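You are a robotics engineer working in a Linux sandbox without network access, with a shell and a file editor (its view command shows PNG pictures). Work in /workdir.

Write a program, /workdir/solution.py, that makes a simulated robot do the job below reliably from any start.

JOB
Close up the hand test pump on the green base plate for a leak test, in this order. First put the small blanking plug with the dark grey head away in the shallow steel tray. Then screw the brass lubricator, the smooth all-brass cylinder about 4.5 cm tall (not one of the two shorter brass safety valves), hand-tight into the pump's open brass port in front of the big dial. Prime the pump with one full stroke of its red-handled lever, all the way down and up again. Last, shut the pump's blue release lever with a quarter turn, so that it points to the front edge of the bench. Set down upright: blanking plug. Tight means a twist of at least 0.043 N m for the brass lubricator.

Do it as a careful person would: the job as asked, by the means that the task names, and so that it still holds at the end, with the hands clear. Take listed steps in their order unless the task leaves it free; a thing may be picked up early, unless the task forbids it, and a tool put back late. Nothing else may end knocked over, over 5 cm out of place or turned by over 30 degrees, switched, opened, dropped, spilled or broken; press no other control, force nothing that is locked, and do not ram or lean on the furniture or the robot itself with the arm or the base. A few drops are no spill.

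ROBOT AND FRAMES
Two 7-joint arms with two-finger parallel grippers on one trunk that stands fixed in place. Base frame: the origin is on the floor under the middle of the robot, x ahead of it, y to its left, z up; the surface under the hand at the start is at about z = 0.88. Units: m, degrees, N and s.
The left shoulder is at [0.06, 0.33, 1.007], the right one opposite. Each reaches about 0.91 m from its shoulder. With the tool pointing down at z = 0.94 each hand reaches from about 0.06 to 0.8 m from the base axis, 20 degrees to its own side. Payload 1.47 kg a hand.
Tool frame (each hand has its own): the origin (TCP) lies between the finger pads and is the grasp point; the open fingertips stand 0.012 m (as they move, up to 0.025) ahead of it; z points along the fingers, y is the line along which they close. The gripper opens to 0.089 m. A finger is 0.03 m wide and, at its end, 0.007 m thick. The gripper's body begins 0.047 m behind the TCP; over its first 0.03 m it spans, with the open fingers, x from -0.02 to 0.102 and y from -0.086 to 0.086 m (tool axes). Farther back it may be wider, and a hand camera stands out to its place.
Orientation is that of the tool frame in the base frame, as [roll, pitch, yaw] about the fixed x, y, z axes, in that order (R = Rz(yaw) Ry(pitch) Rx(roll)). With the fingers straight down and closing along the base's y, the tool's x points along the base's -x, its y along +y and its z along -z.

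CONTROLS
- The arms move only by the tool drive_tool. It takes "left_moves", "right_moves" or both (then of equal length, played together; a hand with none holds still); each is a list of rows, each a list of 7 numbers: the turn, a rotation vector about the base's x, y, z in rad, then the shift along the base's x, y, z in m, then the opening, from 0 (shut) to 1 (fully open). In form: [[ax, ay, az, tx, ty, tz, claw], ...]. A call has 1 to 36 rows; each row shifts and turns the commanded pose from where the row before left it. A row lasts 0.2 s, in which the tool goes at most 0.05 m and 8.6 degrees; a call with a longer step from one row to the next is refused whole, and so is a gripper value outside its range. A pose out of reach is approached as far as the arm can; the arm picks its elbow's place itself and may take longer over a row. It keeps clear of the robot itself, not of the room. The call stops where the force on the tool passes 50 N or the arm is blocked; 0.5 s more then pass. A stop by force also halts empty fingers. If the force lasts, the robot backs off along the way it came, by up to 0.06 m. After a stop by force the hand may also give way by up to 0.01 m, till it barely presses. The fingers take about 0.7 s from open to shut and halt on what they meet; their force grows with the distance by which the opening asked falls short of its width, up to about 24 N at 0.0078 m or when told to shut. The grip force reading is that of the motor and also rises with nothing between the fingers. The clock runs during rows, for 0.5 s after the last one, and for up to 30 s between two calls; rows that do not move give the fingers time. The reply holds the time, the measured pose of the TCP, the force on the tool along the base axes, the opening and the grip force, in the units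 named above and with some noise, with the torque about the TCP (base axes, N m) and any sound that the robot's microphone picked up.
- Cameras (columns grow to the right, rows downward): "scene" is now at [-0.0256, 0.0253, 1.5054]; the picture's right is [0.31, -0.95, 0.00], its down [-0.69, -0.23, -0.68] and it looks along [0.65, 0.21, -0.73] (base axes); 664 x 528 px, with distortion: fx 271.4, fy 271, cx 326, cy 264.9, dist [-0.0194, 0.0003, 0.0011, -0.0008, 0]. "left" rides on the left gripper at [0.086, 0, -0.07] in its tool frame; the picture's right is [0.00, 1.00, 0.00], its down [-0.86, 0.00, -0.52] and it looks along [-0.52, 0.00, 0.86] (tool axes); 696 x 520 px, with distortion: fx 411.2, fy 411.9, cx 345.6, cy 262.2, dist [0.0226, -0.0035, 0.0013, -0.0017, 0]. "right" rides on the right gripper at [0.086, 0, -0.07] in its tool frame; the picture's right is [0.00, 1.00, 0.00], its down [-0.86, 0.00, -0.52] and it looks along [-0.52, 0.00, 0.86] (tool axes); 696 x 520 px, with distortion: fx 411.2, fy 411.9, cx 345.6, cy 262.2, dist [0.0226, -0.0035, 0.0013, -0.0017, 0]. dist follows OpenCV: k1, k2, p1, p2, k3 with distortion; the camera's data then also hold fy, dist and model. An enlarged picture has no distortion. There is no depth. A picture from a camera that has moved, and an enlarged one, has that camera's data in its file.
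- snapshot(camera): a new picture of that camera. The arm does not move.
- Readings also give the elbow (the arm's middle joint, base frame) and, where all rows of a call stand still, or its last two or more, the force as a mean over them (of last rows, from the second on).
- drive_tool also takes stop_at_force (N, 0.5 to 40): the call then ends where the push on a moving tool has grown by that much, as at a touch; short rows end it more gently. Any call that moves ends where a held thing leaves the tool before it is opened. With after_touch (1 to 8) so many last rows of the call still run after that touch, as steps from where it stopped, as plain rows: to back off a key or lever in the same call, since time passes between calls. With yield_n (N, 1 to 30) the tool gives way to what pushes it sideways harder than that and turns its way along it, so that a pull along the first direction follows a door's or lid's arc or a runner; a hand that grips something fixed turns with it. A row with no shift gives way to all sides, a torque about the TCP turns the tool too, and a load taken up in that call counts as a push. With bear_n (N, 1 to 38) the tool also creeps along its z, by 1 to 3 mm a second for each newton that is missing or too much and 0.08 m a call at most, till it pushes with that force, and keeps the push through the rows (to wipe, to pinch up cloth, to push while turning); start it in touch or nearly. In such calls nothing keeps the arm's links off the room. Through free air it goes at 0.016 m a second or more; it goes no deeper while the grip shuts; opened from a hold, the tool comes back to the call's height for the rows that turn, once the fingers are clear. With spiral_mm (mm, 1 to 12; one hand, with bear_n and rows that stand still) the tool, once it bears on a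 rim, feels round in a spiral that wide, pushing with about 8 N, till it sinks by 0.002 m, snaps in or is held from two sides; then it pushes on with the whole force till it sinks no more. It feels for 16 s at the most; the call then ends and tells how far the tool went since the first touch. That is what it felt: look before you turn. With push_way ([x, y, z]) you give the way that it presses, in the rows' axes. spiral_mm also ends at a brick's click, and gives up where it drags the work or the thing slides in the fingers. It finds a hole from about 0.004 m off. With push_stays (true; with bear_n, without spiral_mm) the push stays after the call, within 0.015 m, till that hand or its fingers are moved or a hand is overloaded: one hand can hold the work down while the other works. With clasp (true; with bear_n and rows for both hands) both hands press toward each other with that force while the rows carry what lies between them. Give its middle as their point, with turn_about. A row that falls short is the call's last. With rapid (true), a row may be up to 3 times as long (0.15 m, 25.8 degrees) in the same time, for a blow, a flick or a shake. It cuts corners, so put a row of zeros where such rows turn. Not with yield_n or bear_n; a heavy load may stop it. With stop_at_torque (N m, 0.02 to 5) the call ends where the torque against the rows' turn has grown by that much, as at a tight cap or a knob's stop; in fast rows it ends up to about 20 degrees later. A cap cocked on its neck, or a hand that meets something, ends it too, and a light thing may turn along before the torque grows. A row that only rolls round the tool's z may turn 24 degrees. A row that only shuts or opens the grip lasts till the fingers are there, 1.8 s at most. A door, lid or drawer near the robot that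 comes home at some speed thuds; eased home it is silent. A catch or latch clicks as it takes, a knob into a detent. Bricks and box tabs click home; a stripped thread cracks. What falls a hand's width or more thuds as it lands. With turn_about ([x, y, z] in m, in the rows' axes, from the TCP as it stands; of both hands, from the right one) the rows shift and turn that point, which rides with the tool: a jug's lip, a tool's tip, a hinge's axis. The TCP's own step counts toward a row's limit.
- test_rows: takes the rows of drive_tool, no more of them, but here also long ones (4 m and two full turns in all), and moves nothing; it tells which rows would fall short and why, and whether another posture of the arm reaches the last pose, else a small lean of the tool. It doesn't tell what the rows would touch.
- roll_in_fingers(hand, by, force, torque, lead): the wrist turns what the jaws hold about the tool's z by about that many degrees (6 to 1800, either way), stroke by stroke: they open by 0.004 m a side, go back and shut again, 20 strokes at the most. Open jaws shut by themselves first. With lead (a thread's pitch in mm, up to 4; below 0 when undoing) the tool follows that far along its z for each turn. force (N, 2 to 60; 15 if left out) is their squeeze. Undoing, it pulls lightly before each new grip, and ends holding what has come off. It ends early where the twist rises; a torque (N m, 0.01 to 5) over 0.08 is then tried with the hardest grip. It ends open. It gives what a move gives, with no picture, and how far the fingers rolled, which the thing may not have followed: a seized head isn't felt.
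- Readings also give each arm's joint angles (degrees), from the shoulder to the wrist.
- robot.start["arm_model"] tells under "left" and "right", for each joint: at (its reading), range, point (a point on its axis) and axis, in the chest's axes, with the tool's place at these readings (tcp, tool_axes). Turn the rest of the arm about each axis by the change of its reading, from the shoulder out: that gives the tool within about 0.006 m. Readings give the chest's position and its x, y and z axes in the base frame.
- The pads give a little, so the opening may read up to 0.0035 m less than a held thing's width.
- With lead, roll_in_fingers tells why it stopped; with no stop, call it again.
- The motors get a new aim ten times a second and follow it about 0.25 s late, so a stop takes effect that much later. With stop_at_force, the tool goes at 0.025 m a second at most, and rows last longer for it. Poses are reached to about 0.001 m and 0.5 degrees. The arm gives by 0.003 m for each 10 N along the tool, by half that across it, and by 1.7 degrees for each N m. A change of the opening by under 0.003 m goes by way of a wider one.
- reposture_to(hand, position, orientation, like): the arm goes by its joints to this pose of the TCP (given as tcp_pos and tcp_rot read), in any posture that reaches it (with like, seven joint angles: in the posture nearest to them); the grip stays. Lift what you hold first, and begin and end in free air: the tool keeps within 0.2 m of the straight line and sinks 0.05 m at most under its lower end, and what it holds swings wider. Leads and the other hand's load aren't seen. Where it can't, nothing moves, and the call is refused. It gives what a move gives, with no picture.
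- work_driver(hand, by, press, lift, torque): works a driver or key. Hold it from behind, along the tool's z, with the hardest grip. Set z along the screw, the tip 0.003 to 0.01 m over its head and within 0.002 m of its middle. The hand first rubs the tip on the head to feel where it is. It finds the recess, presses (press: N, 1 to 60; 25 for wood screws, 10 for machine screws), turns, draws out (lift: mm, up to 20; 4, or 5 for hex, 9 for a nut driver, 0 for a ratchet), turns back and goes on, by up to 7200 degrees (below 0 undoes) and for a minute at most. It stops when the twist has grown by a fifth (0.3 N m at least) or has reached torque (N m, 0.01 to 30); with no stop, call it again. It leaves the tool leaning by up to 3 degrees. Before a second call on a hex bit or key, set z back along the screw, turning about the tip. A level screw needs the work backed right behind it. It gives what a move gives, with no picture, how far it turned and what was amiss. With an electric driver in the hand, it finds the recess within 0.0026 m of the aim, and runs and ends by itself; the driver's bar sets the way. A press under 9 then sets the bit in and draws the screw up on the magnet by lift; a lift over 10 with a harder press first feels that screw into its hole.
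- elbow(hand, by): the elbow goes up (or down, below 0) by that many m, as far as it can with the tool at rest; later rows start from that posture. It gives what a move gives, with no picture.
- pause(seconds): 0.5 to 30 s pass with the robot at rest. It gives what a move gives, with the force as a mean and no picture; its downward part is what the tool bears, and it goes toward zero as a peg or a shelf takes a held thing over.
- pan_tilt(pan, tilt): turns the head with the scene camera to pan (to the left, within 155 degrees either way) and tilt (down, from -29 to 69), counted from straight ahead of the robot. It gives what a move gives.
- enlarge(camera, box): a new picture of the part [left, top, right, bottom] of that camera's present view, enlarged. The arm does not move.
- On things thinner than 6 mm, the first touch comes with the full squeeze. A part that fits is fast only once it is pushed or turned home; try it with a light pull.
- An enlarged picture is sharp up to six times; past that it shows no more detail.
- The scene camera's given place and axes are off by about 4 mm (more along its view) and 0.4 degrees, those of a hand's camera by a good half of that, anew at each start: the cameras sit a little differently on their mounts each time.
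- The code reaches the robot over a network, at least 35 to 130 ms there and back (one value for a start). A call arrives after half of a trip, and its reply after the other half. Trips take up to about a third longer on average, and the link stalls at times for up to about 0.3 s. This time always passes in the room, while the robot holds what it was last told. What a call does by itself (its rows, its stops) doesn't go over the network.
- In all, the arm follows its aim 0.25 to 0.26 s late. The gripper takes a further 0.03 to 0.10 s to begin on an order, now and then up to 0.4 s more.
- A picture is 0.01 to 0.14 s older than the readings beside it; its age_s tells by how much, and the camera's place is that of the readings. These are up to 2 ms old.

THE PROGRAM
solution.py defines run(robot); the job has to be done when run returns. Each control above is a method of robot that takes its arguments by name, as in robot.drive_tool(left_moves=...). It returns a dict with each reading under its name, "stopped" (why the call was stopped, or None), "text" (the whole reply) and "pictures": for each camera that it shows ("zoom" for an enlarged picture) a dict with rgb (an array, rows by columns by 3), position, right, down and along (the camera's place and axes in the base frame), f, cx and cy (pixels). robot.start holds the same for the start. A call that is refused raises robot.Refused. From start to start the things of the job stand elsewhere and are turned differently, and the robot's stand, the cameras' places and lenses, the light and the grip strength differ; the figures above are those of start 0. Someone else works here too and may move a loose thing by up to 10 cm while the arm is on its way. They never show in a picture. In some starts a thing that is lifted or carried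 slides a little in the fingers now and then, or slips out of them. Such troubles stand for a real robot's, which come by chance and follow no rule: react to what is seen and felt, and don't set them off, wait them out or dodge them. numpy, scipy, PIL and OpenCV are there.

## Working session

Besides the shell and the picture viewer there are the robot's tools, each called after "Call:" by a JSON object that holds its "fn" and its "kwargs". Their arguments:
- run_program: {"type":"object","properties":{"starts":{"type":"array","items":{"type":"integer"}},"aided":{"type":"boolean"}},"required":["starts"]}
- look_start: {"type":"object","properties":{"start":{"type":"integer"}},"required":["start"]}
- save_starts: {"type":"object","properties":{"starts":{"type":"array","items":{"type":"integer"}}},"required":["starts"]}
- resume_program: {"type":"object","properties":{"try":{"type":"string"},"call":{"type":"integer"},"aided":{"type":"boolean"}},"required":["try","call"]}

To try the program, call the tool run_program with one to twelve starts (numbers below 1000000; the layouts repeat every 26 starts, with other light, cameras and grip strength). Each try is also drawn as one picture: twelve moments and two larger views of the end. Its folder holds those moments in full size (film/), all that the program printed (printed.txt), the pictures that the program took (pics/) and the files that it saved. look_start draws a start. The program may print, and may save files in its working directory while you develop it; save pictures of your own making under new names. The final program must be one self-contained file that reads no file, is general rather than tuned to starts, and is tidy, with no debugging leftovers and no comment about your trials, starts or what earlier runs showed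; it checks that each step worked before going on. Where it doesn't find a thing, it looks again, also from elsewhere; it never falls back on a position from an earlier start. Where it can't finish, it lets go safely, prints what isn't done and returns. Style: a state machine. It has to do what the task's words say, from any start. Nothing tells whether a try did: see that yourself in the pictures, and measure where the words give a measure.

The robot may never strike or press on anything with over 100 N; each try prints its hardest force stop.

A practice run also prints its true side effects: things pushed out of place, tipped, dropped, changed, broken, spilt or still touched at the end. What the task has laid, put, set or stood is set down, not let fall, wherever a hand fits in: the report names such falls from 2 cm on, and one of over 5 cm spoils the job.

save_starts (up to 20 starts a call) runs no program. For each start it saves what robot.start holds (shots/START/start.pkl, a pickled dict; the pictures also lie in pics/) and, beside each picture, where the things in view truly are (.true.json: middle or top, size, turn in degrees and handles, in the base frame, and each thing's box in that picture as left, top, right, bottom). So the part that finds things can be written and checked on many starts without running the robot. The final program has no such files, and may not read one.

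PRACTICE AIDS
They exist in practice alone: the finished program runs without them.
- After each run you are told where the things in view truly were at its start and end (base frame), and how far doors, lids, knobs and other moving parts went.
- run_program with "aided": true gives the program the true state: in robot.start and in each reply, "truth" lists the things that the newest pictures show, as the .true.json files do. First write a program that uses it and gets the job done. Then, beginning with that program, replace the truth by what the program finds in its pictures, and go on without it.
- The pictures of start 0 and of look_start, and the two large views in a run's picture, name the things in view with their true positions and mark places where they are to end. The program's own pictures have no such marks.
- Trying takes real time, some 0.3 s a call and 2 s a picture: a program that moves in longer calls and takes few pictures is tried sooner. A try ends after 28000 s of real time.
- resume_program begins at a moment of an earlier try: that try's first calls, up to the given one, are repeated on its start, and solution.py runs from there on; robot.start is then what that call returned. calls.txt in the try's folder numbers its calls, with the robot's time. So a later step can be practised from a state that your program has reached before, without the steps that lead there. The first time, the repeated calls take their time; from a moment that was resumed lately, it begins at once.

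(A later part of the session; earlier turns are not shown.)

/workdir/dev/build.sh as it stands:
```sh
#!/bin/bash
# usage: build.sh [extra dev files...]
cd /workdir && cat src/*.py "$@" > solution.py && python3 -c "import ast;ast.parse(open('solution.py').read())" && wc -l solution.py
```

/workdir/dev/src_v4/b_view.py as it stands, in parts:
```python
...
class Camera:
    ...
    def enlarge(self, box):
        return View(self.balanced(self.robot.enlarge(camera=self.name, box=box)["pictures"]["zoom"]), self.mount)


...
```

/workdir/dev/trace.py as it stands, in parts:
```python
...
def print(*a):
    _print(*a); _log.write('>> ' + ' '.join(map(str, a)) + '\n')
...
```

```bash
cd /workdir; ls runs/025_start52 runs/025_start52/film; ls runs/025_start52/pics | head -80 | tr '\n' ' '; grep -l "pump ram" -r runs/*/*.txt 2>/dev/null | head; tail -45 runs/025_start52/calls.txt | cut -c1-170
```

```text
runs/025_start52:
calls.txt
film
film.png
pics
printed.txt
solution.py

runs/025_start52/film:
00_0s.png
01_16s.png
02_40s.png
03_65s.png
04_87s.png
05_111s.png
06_133s.png
07_167s.png
08_197s.png
09_235s.png
10_301s.png
11_342s.png
000_left.json 000_left.png 000_right.json 000_right.png 000_scene.json 000_scene.png 005_scene.json 005_scene.png 006_zoom.json 006_zoom.png 007_zoom.json 007_zoom.png 010_left.json 010_left.png 012_left.json 012_left.png 015_left.json 015_left.png 018_zoom.json 018_zoom.png 020_left.json 020_left.png 023_zoom.json 023_zoom.png 030_zoom.json 030_zoom.png 034_left.json 034_left.png 035_zoom.json 035_zoom.png 046_left.json 046_left.png 048_zoom.json 048_zoom.png 051_zoom.json 051_zoom.png 057_zoom.json 057_zoom.png 061_zoom.json 061_zoom.png 178_zoom.json 178_zoom.png 183_right.json 183_right.png 199_right.json 199_right.png 202_right.json 202_right.png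 214_right.json 214_right.png 217_left.json 217_left.png 220_zoom.json 220_zoom.png 142 250.9 s drive_tool
143 251.7 s drive_tool
144 252.7 s drive_tool
145 254.4 s drive_tool
146 258.1 s drive_tool
147 259.3 s drive_tool
148 259.4 s enlarge
149 268.7 s drive_tool
150 272.1 s drive_tool
151 273.1 s drive_tool
152 273.1 s snapshot
153 274.4 s drive_tool
154 275.9 s drive_tool
155 276.7 s drive_tool
156 279.9 s drive_tool
157 281.9 s drive_tool
158 285.1 s drive_tool
159 288.1 s drive_tool
160 291.5 s drive_tool
161 294.5 s drive_tool
162 296.7 s drive_tool
163 298.3 s drive_tool
164 300.1 s drive_tool
165 301.2 s drive_tool
166 301.3 s snapshot
167 304.5 s drive_tool
168 305.2 s drive_tool
169 305.3 s snapshot
170 307.0 s drive_tool
171 309.0 s drive_tool
172 309.8 s drive_tool
173 312.1 s drive_tool
174 318.7 s drive_tool
175 322.9 s drive_tool
176 323.6 s drive_tool
177 325.2 s drive_tool
178 326.3 s drive_tool
179 327.7 s drive_tool
180 327.8 s snapshot
181 331.2 s drive_tool
182 334.6 s drive_tool
183 334.7 s snapshot
184 336.8 s drive_tool
185 336.9 s enlarge
186 342.1 s drive_tool
```

View /workdir/runs/025_start52/film.png

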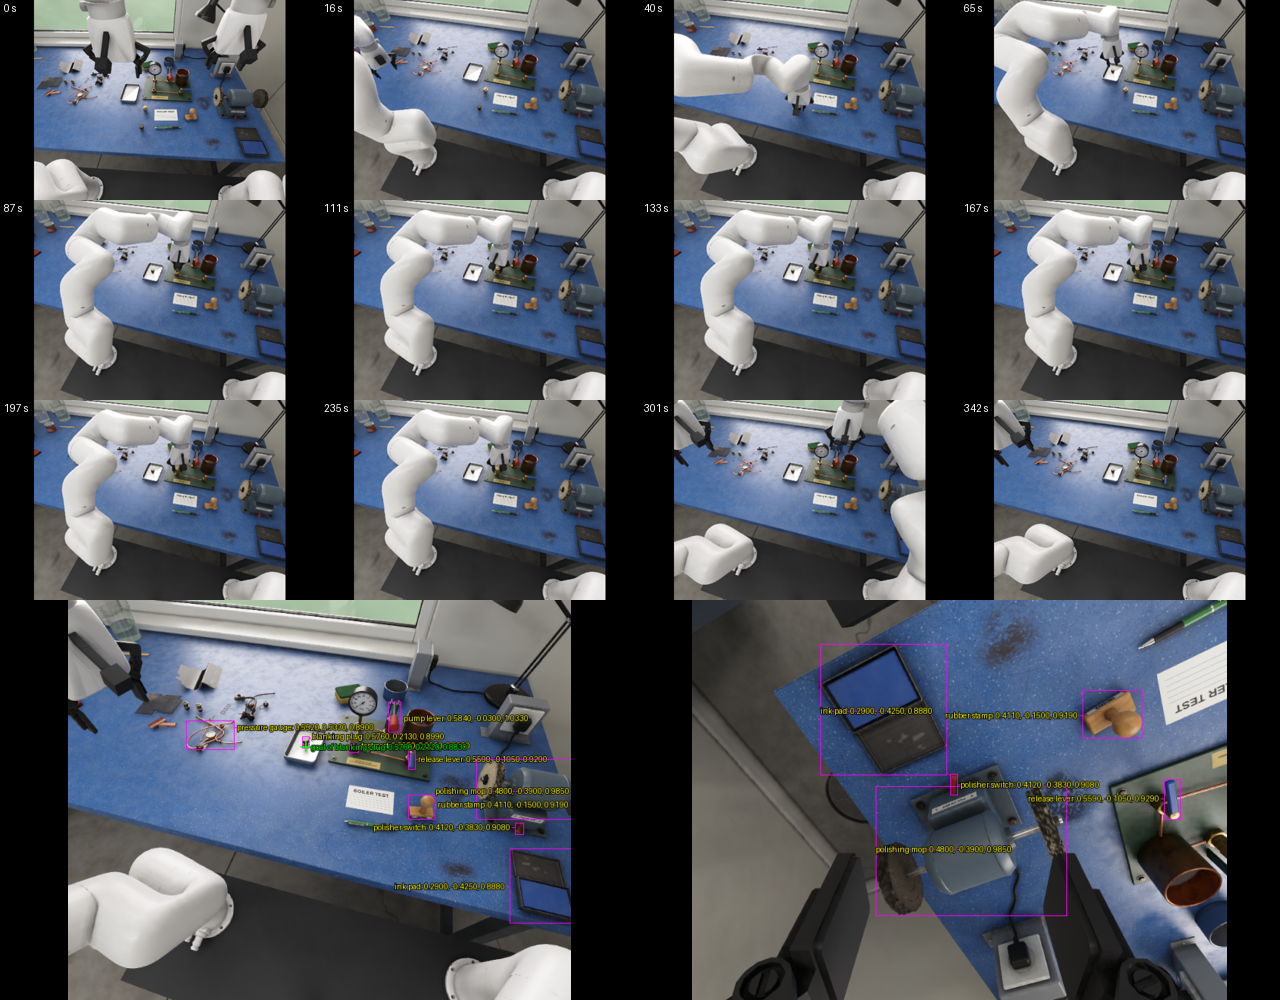

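```bash
cd /workdir && cat > solution.py <<'E'
def run(robot):
    for call in (lambda: robot.snapshot(camera="right"), lambda: robot.snapshot(camera="scene"), lambda: robot.snapshot(camera="left")):
        r = call()
        for t in r.get("truth", []):
            if any(k in str(t.get("name")) for k in ("ram", "lever", "lubric", "needle", "port")):
                print({k: v for k, v in t.items() if k not in ("box", "handles")})
    robot.enlarge(camera="scene", box=[360, 90, 500, 220])
E
```

```text
(no output)
```

Call:
{"fn": "resume_program", "kwargs": {"try": "runs/025_start52", "call": 158, "aided": true}}

```text
start 52: the program ran to its end; ended at 283 s after 4 calls; force stops 0; side effects: pump lever is still touched; picture: runs/026_start52/film.png
truly, at the start (base frame, m): blanking plug middle [0.328, 0.107, 0.895], turned -176.0 degrees; steel parts tray top [0.576, 0.212, 0.883], turned -91.0 degrees; test port middle [0.595, 0.065, 0.898], turned -90.0 degrees; pump lever middle [0.584, -0.03, 1.033], turned to -0.0 degrees (shut 0.0, open 30.0); release lever middle [0.585, -0.131, 0.929], turned to 90.0 degrees (shut 0.0, open 90.0); rubber stamp middle [0.411, -0.15, 0.919], turned -80.0 degrees; polishing mop middle [0.48, -0.39, 0.985], turned to 0.0 degrees (shut 0.0, open 360.0); brass lubricator middle [0.441, 0.1, 0.902], turned -90.0 degrees; pen middle [0.341, -0.03, 0.885], turned -85.0 degrees; polisher switch middle [0.412, -0.383, 0.908], turned to 0.0 degrees (shut 0.0, open 50.0); index card middle [0.426, -0.015, 0.88], turned -87.0 degrees
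truly, at the end (base frame, m): blanking plug middle [0.576, 0.213, 0.899], turned -149.0 degrees; steel parts tray top [0.576, 0.212, 0.883], turned -91.0 degrees; test port middle [0.595, 0.065, 0.898], turned -90.0 degrees; pump lever middle [0.576, -0.03, 0.965], turned to 25.6 degrees (shut 0.0, open 30.0); release lever middle [0.585, -0.131, 0.929], turned to 90.0 degrees (shut 0.0, open 90.0); brass lubricator middle [0.595, 0.065, 0.923], turned -101.0 degrees; index card middle [0.426, -0.015, 0.88], turned -87.0 degrees; gauge needle middle [0.69, 0.073, 0.984], turned to 0.1 degrees (shut 0.0, open 272.0); rubber stamp middle [0.411, -0.15, 0.919], turned -80.0 degrees; pen middle [0.341, -0.03, 0.885], turned -85.0 degrees; steel parts tray middle [0.576, 0.212, 0.891], turned -1.0 degrees; polishing mop middle [0.48, -0.39, 0.985], turned to 0.0 degrees (shut 0.0, open 360.0); sponge middle [0.87, 0.13, 0.896]; polisher switch middle [0.412, -0.383, 0.908], turned to 0.0 degrees (shut 0.0, open 50.0); scrap tin middle [0.92, -0.03, 0.903], turned -90.0 degrees; union nut on the gauge pipe middle [0.484, 0.544, 0.886], turned -89.0 degrees
truly, parts that move: pump lever turns from 0 (shut) to 30 (open) degrees: -0 at the start, -0 to 25.6 on the way, 25.6 at the end; release lever turns from 0 (shut) to 90 (open) degrees: 90 at the start, 90 to 90 on the way, 90 at the end; polishing mop turns from 0 (shut) to 360 (open) degrees: 0 at the start, 0 to 0 on the way, 0 at the end; polisher switch turns from 0 (shut) to 50 (open) degrees: 0 at the start, 0 to 0 on the way, 0 at the end; valve adjuster turns from -180 (shut) to 180 (open) degrees: -0 at the start, -0 to -0 on the way, -0 at the end; gauge needle turns from 0 (shut) to 272 (open) degrees: -0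 at the start, -0 to 0.8 on the way, 0.1 at the end; pump ram slides from -1 (shut) to 20 (open) mm: 0 at the start, 0 to 15.7 on the way, 15.7 at the end
'moves': 'turns', 'axis': [0.0, -1.0, 0.0], 'pivot': [0.729, -0.03, 0.98], 'now': 25.6, 'shut_open': [0.0, 30.0]}
{'name': 'release lever', 'centre': [0.585, -0.131, 0.929], 'moves': 'turns', 'axis': [0.0, 0.0, 1.0], 'pivot': [0.585, -0.105, 0.922], 'now': 90.0, 'shut_open': [0.0, 90.0]}
{'name': 'brass lubricator', 'centre': [0.595, 0.065, 0.923], 'size': [0.024, 0.024, 0.045], 'yaw': -101.0, 'tilt': 0, 'foot_top_z': [0.901, 0.946]}
{'name': 'pump ram', 'centre': [0.695, -0.03, 0.945], 'moves': 'slides', 'axis': [0.0, 0.0, -1.0], 'now': 0.0157, 'shut_open': [-0.001, 0.02]}
{'name': 'gauge needle', 'centre': [0.69, 0.073, 0.984], 'moves': 'turns', 'axis': [1.0, 0.0, 0.0], 'pivot': [0.69, 0.065, 0.992], 'now': 0.5, 'shut_open': [0.0, 272.0]}
{'name': 'test port', 'centre': [0.595, 0.065, 0.898], 'size': [0.03, 0.026, 0.02], 'yaw': -90.0, 'tilt': 0, 'foot_top_z': [0.888, 0.908]}
{'name': 'pump lever', 'centre': [0.576, -0.03, 0.965], 'moves': 'turns', 'axis': [0.0, -1.0, 0.0], 'pivot': [0.729, -0.03, 0.98], 'now': 25.6, 'shut_open': [0.0, 30.0]}
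{'name': 'release lever', 'centre': [0.585, -0.131, 0.929], 'moves': 'turns', 'axis': [0.0, 0.0, 1.0], 'pivot': [0.585, -0.105, 0.922], 'now': 90.0, 'shut_open': [0.0, 90.0]}
{'name': 'brass lubricator', 'centre': [0.595, 0.065, 0.923], 'size': [0.024, 0.024, 0.045], 'yaw': -101.0, 'tilt': 0, 'foot_top_z': [0.901, 0.946]}
{'name': 'pump ram', 'centre': [0.695, -0.03, 0.945], 'moves': 'slides', 'axis': [0.0, 0.0, -1.0], 'now': 0.0157, 'shut_open': [-0.001, 0.02]}
{'name': 'gauge needle', 'centre': [0.69, 0.073, 0.984], 'moves': 'turns', 'axis': [1.0, 0.0, 0.0], 'pivot': [0.69, 0.065, 0.992], 'now': 0.1, 'shut_open': [0.0, 272.0]}
{'name': 'test port', 'centre': [0.595, 0.065, 0.898], 'size': [0.03, 0.026, 0.02], 'yaw': -90.0, 'tilt': 0, 'foot_top_z': [0.888, 0.908]}
{'name': 'pump lever', 'centre': [0.576, -0.03, 0.965], 'moves': 'turns', 'axis': [0.0, -1.0, 0.0], 'pivot': [0.729, -0.03, 0.98], 'now': 25.6, 'shut_open': [0.0, 30.0]}
{'name': 'release lever', 'centre': [0.585, -0.131, 0.929], 'moves': 'turns', 'axis': [0.0, 0.0, 1.0], 'pivot': [0.585, -0.105, 0.922], 'now': 90.0, 'shut_open': [0.0, 90.0]}
{'name': 'brass lubricator', 'centre': [0.595, 0.065, 0.923], 'size': [0.024, 0.024, 0.045], 'yaw': -101.0, 'tilt': 0, 'foot_top_z': [0.901, 0.946]}
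{'name': 'gauge needle', 'centre': [0.69, 0.073, 0.984], 'moves': 'turns', 'axis': [1.0, 0.0, 0.0], 'pivot': [0.69, 0.065, 0.992], 'now': 0.1, 'shut_open': [0.0, 272.0]}
```

```bash
cd /workdir && dev/build.sh && md5sum solution.py dev/solution_v4.py
```

```text
1704 solution.py
6aa22c60f549b2cf1ab40f599c40d495  solution.py
6aa22c60f549b2cf1ab40f599c40d495  dev/solution_v4.py
```

Call:
{"fn": "run_program", "kwargs": {"starts": [62,63,64,65,66,67,68,95]}}

```text
start 62: the program ran to its end; ended at 337 s after 176 calls; force stops 0; side effects: none; picture: runs/027_start62/film.png
truly, at the start (base frame, m): blanking plug middle [0.16, 0.085, 0.895], turned -11.0 degrees; steel parts tray top [0.548, 0.147, 0.883], turned 81.0 degrees; test port middle [0.545, 0.015, 0.898], turned -90.0 degrees; pump lever middle [0.534, -0.08, 1.033], turned to -0.0 degrees (shut 0.0, open 30.0); release lever middle [0.535, -0.181, 0.929], turned to 90.0 degrees (shut 0.0, open 90.0); brass lubricator middle [0.279, 0.05, 0.902], turned -90.0 degrees; rubber stamp middle [0.249, -0.2, 0.919], turned -80.0 degrees; polishing mop middle [0.43, -0.44, 0.985], turned to 0.0 degrees (shut 0.0, open 360.0); index card middle [0.264, -0.065, 0.88], turned -87.0 degrees; polisher switch middle [0.362, -0.433, 0.908], turned to 0.0 degrees (shut 0.0, open 50.0); pen middle [0.179, -0.08, 0.885], turned -85.0 degrees
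truly, at the end (base frame, m): blanking plug middle [0.549, 0.147, 0.899], turned 37.0 degrees; steel parts tray top [0.548, 0.147, 0.883], turned 81.0 degrees; test port middle [0.545, 0.015, 0.898], turned -90.0 degrees; pump lever middle [0.534, -0.08, 1.033], turned to -0.0 degrees (shut 0.0, open 30.0); release lever middle [0.509, -0.155, 0.929], turned to -0.0 degrees (shut 0.0, open 90.0); polishing mop middle [0.43, -0.44, 0.985], turned to 0.0 degrees (shut 0.0, open 360.0); polisher switch middle [0.362, -0.433, 0.908], turned to 0.0 degrees (shut 0.0, open 50.0); rubber stamp middle [0.249, -0.2, 0.919], turned -80.0 degrees; ink pad middle [0.24, -0.475, 0.888], turned -90.0 degrees; pressure gauge middle [0.502, 0.483, 0.89], turned -89.0 degrees; thick copper pipe middle [0.494, 0.505, 0.887], turned -90.0 degrees; bent copper pipe middle [0.51, 0.417, 0.887], turned -90.0 degrees; thin copper pipe middle [0.52, 0.499, 0.882], turned -90.0 degrees
truly, parts that move: pump lever turns from 0 (shut) to 30 (open) degrees: -0 at the start, -0 to 29.7 on the way, -0 at the end; release lever turns from 0 (shut) to 90 (open) degrees: 90 at the start, -0 to 90 on the way, -0 at the end; polishing mop turns from 0 (shut) to 360 (open) degrees: 0 at the start, 0 to 0 on the way, 0 at the end; polisher switch turns from 0 (shut) to 50 (open) degrees: 0 at the start, 0 to 0 on the way, 0 at the end; valve lever turns from 0 (shut) to 60 (open) degrees: -0 at the start, -0 to -0 on the way, -0 at the end; gauge needle turns from 0 (shut) to 272 (open) degrees: -0 at the start, -0 to 0.9 on the way, -0 at the end; pump ram slides from -1 (shut) to 20 (open) mm: 0 at the start, 0 to 18.2 on the way, 0 at the end
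Done: blanking plug stood in the tray.
Done: lubricator screwed in hand-tight.
Done: pump primed with one full stroke.
Done: release lever shut.
Done: blanking plug seen in the tray at the end.

start 63: the program ran to its end; ended at 326 s after 180 calls; force stops 0; side effects: none; picture: runs/027_start63/film.png
truly, at the start (base frame, m): blanking plug middle [0.258, 0.16, 0.895], turned 92.0 degrees; steel parts tray top [0.7, 0.191, 0.883], turned 0.0 degrees; test port middle [0.545, 0.015, 0.898], turned -90.0 degrees; pump lever middle [0.534, -0.08, 1.033], turned to -0.0 degrees (shut 0.0, open 30.0); release lever middle [0.535, -0.181, 0.929], turned to 90.0 degrees (shut 0.0, open 90.0); rubber stamp middle [0.392, -0.2, 0.919], turned -80.0 degrees; brass lubricator middle [0.422, 0.05, 0.902], turned -90.0 degrees; polishing mop middle [0.43, -0.44, 0.985], turned to 0.0 degrees (shut 0.0, open 360.0); pen middle [0.322, -0.08, 0.885], turned -85.0 degrees; index card middle [0.407, -0.065, 0.88], turned -87.0 degrees; polisher switch middle [0.362, -0.433, 0.908], turned to 0.0 degrees (shut 0.0, open 50.0); gauge needle middle [0.639, 0.023, 0.984], turned to -0.0 degrees (shut 0.0, open 272.0); pump ram middle [0.645, -0.08, 0.96], slid to 0.0 (shut -0.001, open 0.02)
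truly, at the end (base frame, m): blanking plug middle [0.699, 0.192, 0.899], turned 120.0 degrees; steel parts tray top [0.7, 0.191, 0.883], turned 0.0 degrees; test port middle [0.545, 0.015, 0.898], turned -90.0 degrees; pump lever middle [0.534, -0.08, 1.033], turned to -0.0 degrees (shut 0.0, open 30.0); release lever middle [0.509, -0.155, 0.929], turned to -0.0 degrees (shut 0.0, open 90.0); polishing mop middle [0.43, -0.44, 0.985], turned to 0.0 degrees (shut 0.0, open 360.0); polisher switch middle [0.362, -0.433, 0.908], turned to 0.0 degrees (shut 0.0, open 50.0); rubber stamp middle [0.392, -0.2, 0.919], turned -80.0 degrees; ink pad middle [0.24, -0.475, 0.888], turned -90.0 degrees; pressure gauge middle [0.502, 0.483, 0.89], turned -89.0 degrees; thick copper pipe middle [0.494, 0.505, 0.887], turned -90.0 degrees; bent copper pipe middle [0.51, 0.417, 0.887], turned -90.0 degrees; thin copper pipe middle [0.52, 0.499, 0.882], turned -90.0 degrees; pen middle [0.322, -0.08, 0.885], turned -85.0 degrees
truly, parts that move: pump lever turns from 0 (shut) to 30 (open) degrees: -0 at the start, -0 to 29.9 on the way, -0 at the end; release lever turns from 0 (shut) to 90 (open) degrees: 90 at the start, -0 to 90 on the way, -0 at the end; polishing mop turns from 0 (shut) to 360 (open) degrees: 0 at the start, 0 to 0 on the way, 0 at the end; polisher switch turns from 0 (shut) to 50 (open) degrees: 0 at the start, 0 to 0 on the way, 0 at the end; gauge needle turns from 0 (shut) to 272 (open) degrees: -0 at the start, -0 to 0.9 on the way, 0.1 at the end; pump ram slides from -1 (shut) to 20 (open) mm: 0 at the start, 0 to 18.2 on the way, 0 at the end; valve lever turns from 0 (shut) to 60 (open) degrees: -0 at the start, -0 to -0 on the way, -0 at the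 end; blowdown spindle turns from 0 (shut) to 720 (open) degrees: 0 at the start, 0 to 0 on the way, 0 at the end
Done: blanking plug stood in the tray.
Done: lubricator screwed in hand-tight.
Done: pump primed with one full stroke.
Done: release lever shut.
Done: blanking plug seen in the tray at the end.

start 64: the program ran to its end; ended at 427 s after 234 calls; force stops 0; side effects: none; picture: runs/027_start64/film.png
truly, at the start (base frame, m): blanking plug middle [0.216, 0.389, 0.895], turned -54.0 degrees; steel parts tray top [0.313, 0.277, 0.883], turned 12.0 degrees; test port middle [0.595, 0.015, 0.898], turned -90.0 degrees; pump lever middle [0.584, -0.08, 1.033], turned to -0.0 degrees (shut 0.0, open 30.0); release lever middle [0.585, -0.181, 0.929], turned to 90.0 degrees (shut 0.0, open 90.0); rubber stamp middle [0.37, -0.106, 0.919], turned -80.0 degrees; brass lubricator middle [0.4, 0.144, 0.902], turned -90.0 degrees; steel parts tray middle [0.313, 0.277, 0.891], turned 102.0 degrees; pen middle [0.3, 0.014, 0.885], turned -85.0 degrees; index card middle [0.385, 0.029, 0.88], turned -87.0 degrees
truly, at the end (base frame, m): blanking plug middle [0.319, 0.248, 0.899], turned -32.0 degrees; steel parts tray top [0.313, 0.277, 0.883], turned 12.0 degrees; test port middle [0.595, 0.015, 0.898], turned -90.0 degrees; pump lever middle [0.584, -0.08, 1.033], turned to -0.0 degrees (shut 0.0, open 30.0); release lever middle [0.559, -0.155, 0.929], turned to -0.0 degrees (shut 0.0, open 90.0); polishing mop middle [0.48, -0.44, 0.985], turned to 0.0 degrees (shut 0.0, open 360.0); polisher switch middle [0.412, -0.433, 0.908], turned to 0.0 degrees (shut 0.0, open 50.0); steel parts tray middle [0.313, 0.277, 0.891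], turned 102.0 degrees; ink pad middle [0.29, -0.475, 0.888], turned -90.0 degrees; union nut on the gauge pipe middle [0.484, 0.494, 0.886], turned -89.0 degrees; rubber stamp middle [0.37, -0.106, 0.919], turned -80.0 degrees; union nut on the bent pipe middle [0.525, 0.436, 0.885], turned -90.0 degrees; pressure gauge middle [0.552, 0.483, 0.89], turned -89.0 degrees; thick copper pipe middle [0.544, 0.505, 0.887], turned -90.0 degrees
truly, parts that move: pump lever turns from 0 (shut) to 30 (open) degrees: -0 at the start, -0 to 29.9 on the way, -0 at the end; release lever turns from 0 (shut) to 90 (open) degrees: 90 at the start, -0 to 90 on the way, -0 at the end; polishing mop turns from 0 (shut) to 360 (open) degrees: 0 at the start, 0 to 0 on the way, 0 at the end; polisher switch turns from 0 (shut) to 50 (open) degrees: 0 at the start, 0 to 0 on the way, 0 at the end; valve adjuster turns from -180 (shut) to 180 (open) degrees: 0 at the start, 0 to 0 on the way, 0 at the end; gauge needle turns from 0 (shut) to 272 (open) degrees: -0 at the start, -0 to 0.8 on the way, 0 at the end; pump ram slides from -1 (shut) to 20 (open) mm: 0 at the start, 0 to 18.3 on the way, 0 at the end
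Setback: the blanking plug slipped out of the fingers.
Done: blanking plug stood in the tray.
Done: lubricator screwed in hand-tight.
Done: pump primed with one full stroke.
Done: release lever shut.
Done: blanking plug seen in the tray at the end.

start 65: the program ran to its end; ended at 338 s after 195 calls; force stops 0; side effects: none; picture: runs/027_start65/film.png
truly, at the start (base frame, m): blanking plug middle [0.326, 0.244, 0.895], turned 52.0 degrees; steel parts tray top [0.502, 0.231, 0.883], turned -36.0 degrees; test port middle [0.595, 0.015, 0.898], turned -90.0 degrees; pump lever middle [0.584, -0.08, 1.033], turned to -0.0 degrees (shut 0.0, open 30.0); release lever middle [0.585, -0.181, 0.929], turned to 90.0 degrees (shut 0.0, open 90.0); pen middle [0.388, -0.08, 0.885], turned -85.0 degrees; rubber stamp middle [0.458, -0.2, 0.919], turned -80.0 degrees; brass lubricator middle [0.488, 0.05, 0.902], turned -90.0 degrees; index card middle [0.473, -0.065, 0.88], turned -87.0 degrees; steel parts tray middle [0.502, 0.231, 0.891], turned 54.0 degrees
truly, at the end (base frame, m): blanking plug middle [0.503, 0.231, 0.899], turned 57.0 degrees; steel parts tray top [0.502, 0.231, 0.883], turned -36.0 degrees; test port middle [0.595, 0.015, 0.898], turned -90.0 degrees; pump lever middle [0.584, -0.08, 1.033], turned to -0.0 degrees (shut 0.0, open 30.0); release lever middle [0.559, -0.155, 0.929], turned to -0.0 degrees (shut 0.0, open 90.0); polishing mop middle [0.48, -0.44, 0.985], turned to 0.0 degrees (shut 0.0, open 360.0); polisher switch middle [0.412, -0.433, 0.908], turned to 0.0 degrees (shut 0.0, open 50.0); ink pad middle [0.29, -0.475, 0.888], turned -90.0 degrees; rubber stamp middle [0.458, -0.2, 0.919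], turned -80.0 degrees; union nut on the gauge pipe middle [0.484, 0.494, 0.886], turned -89.0 degrees; pressure gauge middle [0.552, 0.483, 0.89], turned -89.0 degrees; thick copper pipe middle [0.544, 0.505, 0.887], turned -90.0 degrees
truly, parts that move: pump lever turns from 0 (shut) to 30 (open) degrees: -0 at the start, -0 to 29.7 on the way, -0 at the end; release lever turns from 0 (shut) to 90 (open) degrees: 90 at the start, -0 to 90 on the way, -0 at the end; polishing mop turns from 0 (shut) to 360 (open) degrees: 0 at the start, 0 to 0 on the way, 0 at the end; polisher switch turns from 0 (shut) to 50 (open) degrees: 0 at the start, 0 to 0 on the way, 0 at the end; valve lever turns from 0 (shut) to 60 (open) degrees: -0 at the start, -0 to -0 on the way, -0 at the end; gauge needle turns from 0 (shut) to 272 (open) degrees: -0 at the start, -0 to -0 on the way, -0 at the end; pump ram slides from -1 (shut) to 20 (open) mm: 0 at the start, 0 to 18.1 on the way, 0 at the end
Done: blanking plug stood in the tray.
Done: lubricator screwed in hand-tight.
Done: pump primed with one full stroke.
Done: release lever shut.
Done: blanking plug seen in the tray at the end.

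start 66: the program ran to its end; ended at 330 s after 185 calls; force stops 0; side effects: none; picture: runs/027_start66/film.png
truly, at the start (base frame, m): blanking plug middle [0.317, 0.28, 0.895], turned 12.0 degrees; steel parts tray top [0.611, 0.245, 0.883], turned 34.0 degrees; test port middle [0.595, 0.015, 0.898], turned -90.0 degrees; pump lever middle [0.584, -0.08, 1.033], turned to -0.0 degrees (shut 0.0, open 30.0); release lever middle [0.585, -0.181, 0.929], turned to 90.0 degrees (shut 0.0, open 90.0); rubber stamp middle [0.456, -0.2, 0.919], turned -80.0 degrees; pen middle [0.386, -0.08, 0.885], turned -85.0 degrees; polishing mop middle [0.48, -0.44, 0.985], turned to 0.0 degrees (shut 0.0, open 360.0); index card middle [0.471, -0.065, 0.88], turned -87.0 degrees; polisher switch middle [0.412, -0.433, 0.908], turned to 0.0 degrees (shut 0.0, open 50.0); brass lubricator middle [0.486, 0.05, 0.902], turned -90.0 degrees
truly, at the end (base frame, m): blanking plug middle [0.612, 0.243, 0.899], turned 15.0 degrees; steel parts tray top [0.611, 0.245, 0.883], turned 34.0 degrees; test port middle [0.595, 0.015, 0.898], turned -90.0 degrees; pump lever middle [0.584, -0.08, 1.033], turned to -0.0 degrees (shut 0.0, open 30.0); release lever middle [0.559, -0.155, 0.929], turned to -0.0 degrees (shut 0.0, open 90.0); polishing mop middle [0.48, -0.44, 0.985], turned to 0.0 degrees (shut 0.0, open 360.0); polisher switch middle [0.412, -0.433, 0.908], turned to 0.0 degrees (shut 0.0, open 50.0); ink pad middle [0.29, -0.475, 0.888], turned -90.0 degrees; rubber stamp middle [0.456, -0.2, 0.919], turned -80.0 degrees; union nut on the bent pipe middle [0.525, 0.436, 0.885], turned -90.0 degrees; pressure gauge middle [0.552, 0.483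, 0.89], turned -89.0 degrees; thick copper pipe middle [0.544, 0.505, 0.887], turned -90.0 degrees
truly, parts that move: pump lever turns from 0 (shut) to 30 (open) degrees: -0 at the start, -0 to 29.8 on the way, -0 at the end; release lever turns from 0 (shut) to 90 (open) degrees: 90 at the start, -0 to 90 on the way, -0 at the end; polishing mop turns from 0 (shut) to 360 (open) degrees: 0 at the start, 0 to 0 on the way, 0 at the end; polisher switch turns from 0 (shut) to 50 (open) degrees: 0 at the start, 0 to 0 on the way, 0 at the end; valve adjuster turns from -180 (shut) to 180 (open) degrees: 0 at the start, 0 to 0 on the way, 0 at the end; pump ram slides from -1 (shut) to 20 (open) mm: 0 at the start, 0 to 18.2 on the way, 0 at the end; valve lever turns from 0 (shut) to 60 (open) degrees: -0 at the start, -0 to -0 on the way, -0 at the end; blowdown spindle turns from 0 (shut) to 720 (open) degrees: 0 at the start, 0 to 0 on the way, 0 at the end
Done: blanking plug stood in the tray.
Done: lubricator screwed in hand-tight.
Done: pump primed with one full stroke.
Done: release lever shut.
Done: blanking plug seen in the tray at the end.

start 67: the program ran to its end; ended at 324 s after 180 calls; force stops 0; side effects: none; picture: runs/027_start67/film.png
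truly, at the start (base frame, m): blanking plug middle [0.269, 0.33, 0.895], turned -58.0 degrees; steel parts tray top [0.561, 0.179, 0.883], turned 113.0 degrees; test port middle [0.545, -0.035, 0.898], turned -90.0 degrees; pump lever middle [0.534, -0.13, 1.033], turned to -0.0 degrees (shut 0.0, open 30.0); release lever middle [0.535, -0.231, 0.929], turned to 90.0 degrees (shut 0.0, open 90.0); pen middle [0.296, -0.13, 0.885], turned -85.0 degrees; rubber stamp middle [0.366, -0.25, 0.919], turned -80.0 degrees; brass lubricator middle [0.396, 0.0, 0.902], turned -90.0 degrees; index card middle [0.381, -0.115, 0.88], turned -87.0 degrees
truly, at the end (base frame, m): blanking plug middle [0.56, 0.177, 0.899], turned -75.0 degrees; steel parts tray top [0.561, 0.179, 0.883], turned 113.0 degrees; test port middle [0.545, -0.035, 0.898], turned -90.0 degrees; pump lever middle [0.534, -0.13, 1.033], turned to -0.0 degrees (shut 0.0, open 30.0); release lever middle [0.509, -0.205, 0.929], turned to -0.0 degrees (shut 0.0, open 90.0); polishing mop middle [0.43, -0.49, 0.985], turned to 0.0 degrees (shut 0.0, open 360.0); rubber stamp middle [0.366, -0.25, 0.919], turned -80.0 degrees; polisher switch middle [0.362, -0.483, 0.908], turned to 0.0 degrees (shut 0.0, open 50.0); union nut on the bent pipe middle [0.475, 0.386, 0.885], turned -90.0 degrees; pressure gauge middle [0.502, 0.433, 0.89], turned -89.0 degrees; thick copper pipe middle [0.494, 0.455, 0.887], turned -90.0 degrees; pen middle [0.296, -0.13, 0.885], turned -85.0 degrees; ink pad middle [0.24, -0.525, 0.888], turned -90.0 degrees; thin copper pipe middle [0.52, 0.449, 0.882], turned -90.0 degrees; bent copper pipe middle [0.51, 0.367, 0.887], turned -90.0 degrees; index card middle [0.381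, -0.115, 0.88], turned -87.0 degrees
truly, parts that move: pump lever turns from 0 (shut) to 30 (open) degrees: -0 at the start, -0 to 29.9 on the way, -0 at the end; release lever turns from 0 (shut) to 90 (open) degrees: 90 at the start, -0 to 90 on the way, -0 at the end; polishing mop turns from 0 (shut) to 360 (open) degrees: 0 at the start, 0 to 0 on the way, 0 at the end; polisher switch turns from 0 (shut) to 50 (open) degrees: 0 at the start, 0 to 0 on the way, 0 at the end; valve adjuster turns from -180 (shut) to 180 (open) degrees: 0 at the start, 0 to 0 on the way, -0 at the end; gauge needle turns from 0 (shut) to 272 (open) degrees: -0 at the start, -0 to 0.8 on the way, -0 at the end; pump ram slides from -1 (shut) to 20 (open) mm: 0 at the start, 0 to 18.3 on the way, 0 at the end; blowdown spindle turns from 0 (shut) to 720 (open) degrees: 0 at the start, 0 to 0 on the way, 0 at the end
Done: blanking plug stood in the tray.
Done: lubricator screwed in hand-tight.
Done: pump primed with one full stroke.
Done: release lever shut.
Done: blanking plug seen in the tray at the end.

start 68: the program ran to its end; ended at 339 s after 184 calls; force stops 0; side effects: none; picture: runs/027_start68/film.png
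truly, at the start (base frame, m): blanking plug middle [0.352, 0.542, 0.895], turned -64.0 degrees; steel parts tray top [0.608, 0.172, 0.883], turned 17.0 degrees; test port middle [0.545, 0.015, 0.898], turned -90.0 degrees; pump lever middle [0.534, -0.08, 1.033], turned to -0.0 degrees (shut 0.0, open 30.0); release lever middle [0.535, -0.181, 0.929], turned to 90.0 degrees (shut 0.0, open 90.0); rubber stamp middle [0.32, -0.065, 0.919], turned -80.0 degrees; brass lubricator middle [0.35, 0.185, 0.902], turned -90.0 degrees; pen middle [0.25, 0.055, 0.885], turned -85.0 degrees; index card middle [0.335, 0.07, 0.88], turned -87.0 degrees; polishing mop middle [0.43, -0.44, 0.985], turned to 0.0 degrees (shut 0.0, open 360.0)
truly, at the end (base frame, m): blanking plug middle [0.608, 0.172, 0.899], turned -112.0 degrees; steel parts tray top [0.608, 0.172, 0.883], turned 17.0 degrees; test port middle [0.545, 0.015, 0.898], turned -90.0 degrees; pump lever middle [0.534, -0.08, 1.033], turned to -0.0 degrees (shut 0.0, open 30.0); release lever middle [0.509, -0.155, 0.929], turned to -0.0 degrees (shut 0.0, open 90.0); polishing mop middle [0.43, -0.44, 0.985], turned to 0.0 degrees (shut 0.0, open 360.0); polisher switch middle [0.362, -0.433, 0.908], turned to 0.0 degrees (shut 0.0, open 50.0); ink pad middle [0.24, -0.475, 0.888], turned -90.0 degrees; pressure gauge middle [0.502, 0.483, 0.89], turned -89.0 degrees; thick copper pipe middle [0.494, 0.505, 0.887], turned -90.0 degrees; bent copper pipe middle [0.51, 0.417, 0.887], turned -90.0 degrees; thin copper pipe middle [0.52, 0.499, 0.882], turned -90.0 degrees; rubber stamp middle [0.32, -0.065, 0.919], turned -80.0 degrees
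truly, parts that move: pump lever turns from 0 (shut) to 30 (open) degrees: -0 at the start, -0 to 29.9 on the way, -0 at the end; release lever turns from 0 (shut) to 90 (open) degrees: 90 at the start, -0 to 90 on the way, -0 at the end; polishing mop turns from 0 (shut) to 360 (open) degrees: 0 at the start, 0 to 0 on the way, 0 at the end; polisher switch turns from 0 (shut) to 50 (open) degrees: 0 at the start, 0 to 0 on the way, 0 at the end; valve lever turns from 0 (shut) to 60 (open) degrees: -0 at the start, -0 to -0 on the way, -0 at the end; gauge needle turns from 0 (shut) to 272 (open) degrees: -0 at the start, -0 to 0.8 on the way, -0 at the end; pump ram slides from -1 (shut) to 20 (open) mm: 0 at the start, 0 to 18.3 on the way, 0 at the end; blowdown spindle turns from 0 (shut) to 720 (open) degrees: 0 at the start, 0 to 0 on the way, 0 at the end
Done: blanking plug stood in the tray.
Done: lubricator screwed in hand-tight.
Done: pump primed with one full stroke.
Done: release lever shut.
Done: blanking plug seen in the tray at the end.

start 95: the program ran to its end; ended at 352 s after 196 calls; force stops 0; side effects: none; picture: runs/027_start95/film.png
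truly, at the start (base frame, m): blanking plug middle [0.372, 0.525, 0.895], turned -58.0 degrees; steel parts tray top [0.743, 0.169, 0.883], turned 4.0 degrees; test port middle [0.595, 0.015, 0.898], turned -90.0 degrees; pump lever middle [0.584, -0.08, 1.033], turned to -0.0 degrees (shut 0.0, open 30.0); release lever middle [0.585, -0.181, 0.929], turned to 90.0 degrees (shut 0.0, open 90.0); brass lubricator middle [0.4, 0.149, 0.902], turned -90.0 degrees; rubber stamp middle [0.37, -0.101, 0.919], turned -80.0 degrees; index card middle [0.385, 0.034, 0.88], turned -87.0 degrees; pen middle [0.3, 0.019, 0.885], turned -85.0 degrees
truly, at the end (base frame, m): blanking plug middle [0.743, 0.169, 0.899], turned -103.0 degrees; steel parts tray top [0.743, 0.169, 0.883], turned 4.0 degrees; test port middle [0.595, 0.015, 0.898], turned -90.0 degrees; pump lever middle [0.584, -0.08, 1.033], turned to -0.0 degrees (shut 0.0, open 30.0); release lever middle [0.559, -0.155, 0.929], turned to -0.0 degrees (shut 0.0, open 90.0); polishing mop middle [0.48, -0.44, 0.985], turned to 0.0 degrees (shut 0.0, open 360.0); polisher switch middle [0.412, -0.433, 0.908], turned to 0.0 degrees (shut 0.0, open 50.0); ink pad middle [0.29, -0.475, 0.888], turned -90.0 degrees; rubber stamp middle [0.37, -0.101, 0.919], turned -80.0 degrees; pressure gauge middle [0.552, 0.483, 0.89], turned -89.0 degrees; thick copper pipe middle [0.544, 0.505, 0.887], turned -90.0 degrees
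truly, parts that move: pump lever turns from 0 (shut) to 30 (open) degrees: -0 at the start, -0 to 29.9 on the way, -0 at the end; release lever turns from 0 (shut) to 90 (open) degrees: 90 at the start, -0 to 90 on the way, -0 at the end; polishing mop turns from 0 (shut) to 360 (open) degrees: 0 at the start, 0 to 0 on the way, 0 at the end; polisher switch turns from 0 (shut) to 50 (open) degrees: 0 at the start, 0 to 0 on the way, 0 at the end; valve lever turns from 0 (shut) to 60 (open) degrees: -0 at the start, -0 to -0 on the way, -0 at the end; gauge needle turns from 0 (shut) to 272 (open) degrees: -0 at the start, -0 to 0.8 on the way, -0 at the end; pump ram slides from -1 (shut) to 20 (open) mm: 0 at the start, 0 to 18.3 on the way, 0 at the end; blowdown spindle turns from 0 (shut) to 720 (open) degrees: 0 at the start, 0 to 0 on the way, 0 at the end
Done: blanking plug stood in the tray.
Done: lubricator screwed in hand-tight.
Done: pump primed with one full stroke.
Done: release lever shut.
Done: blanking plug seen in the tray at the end.
```

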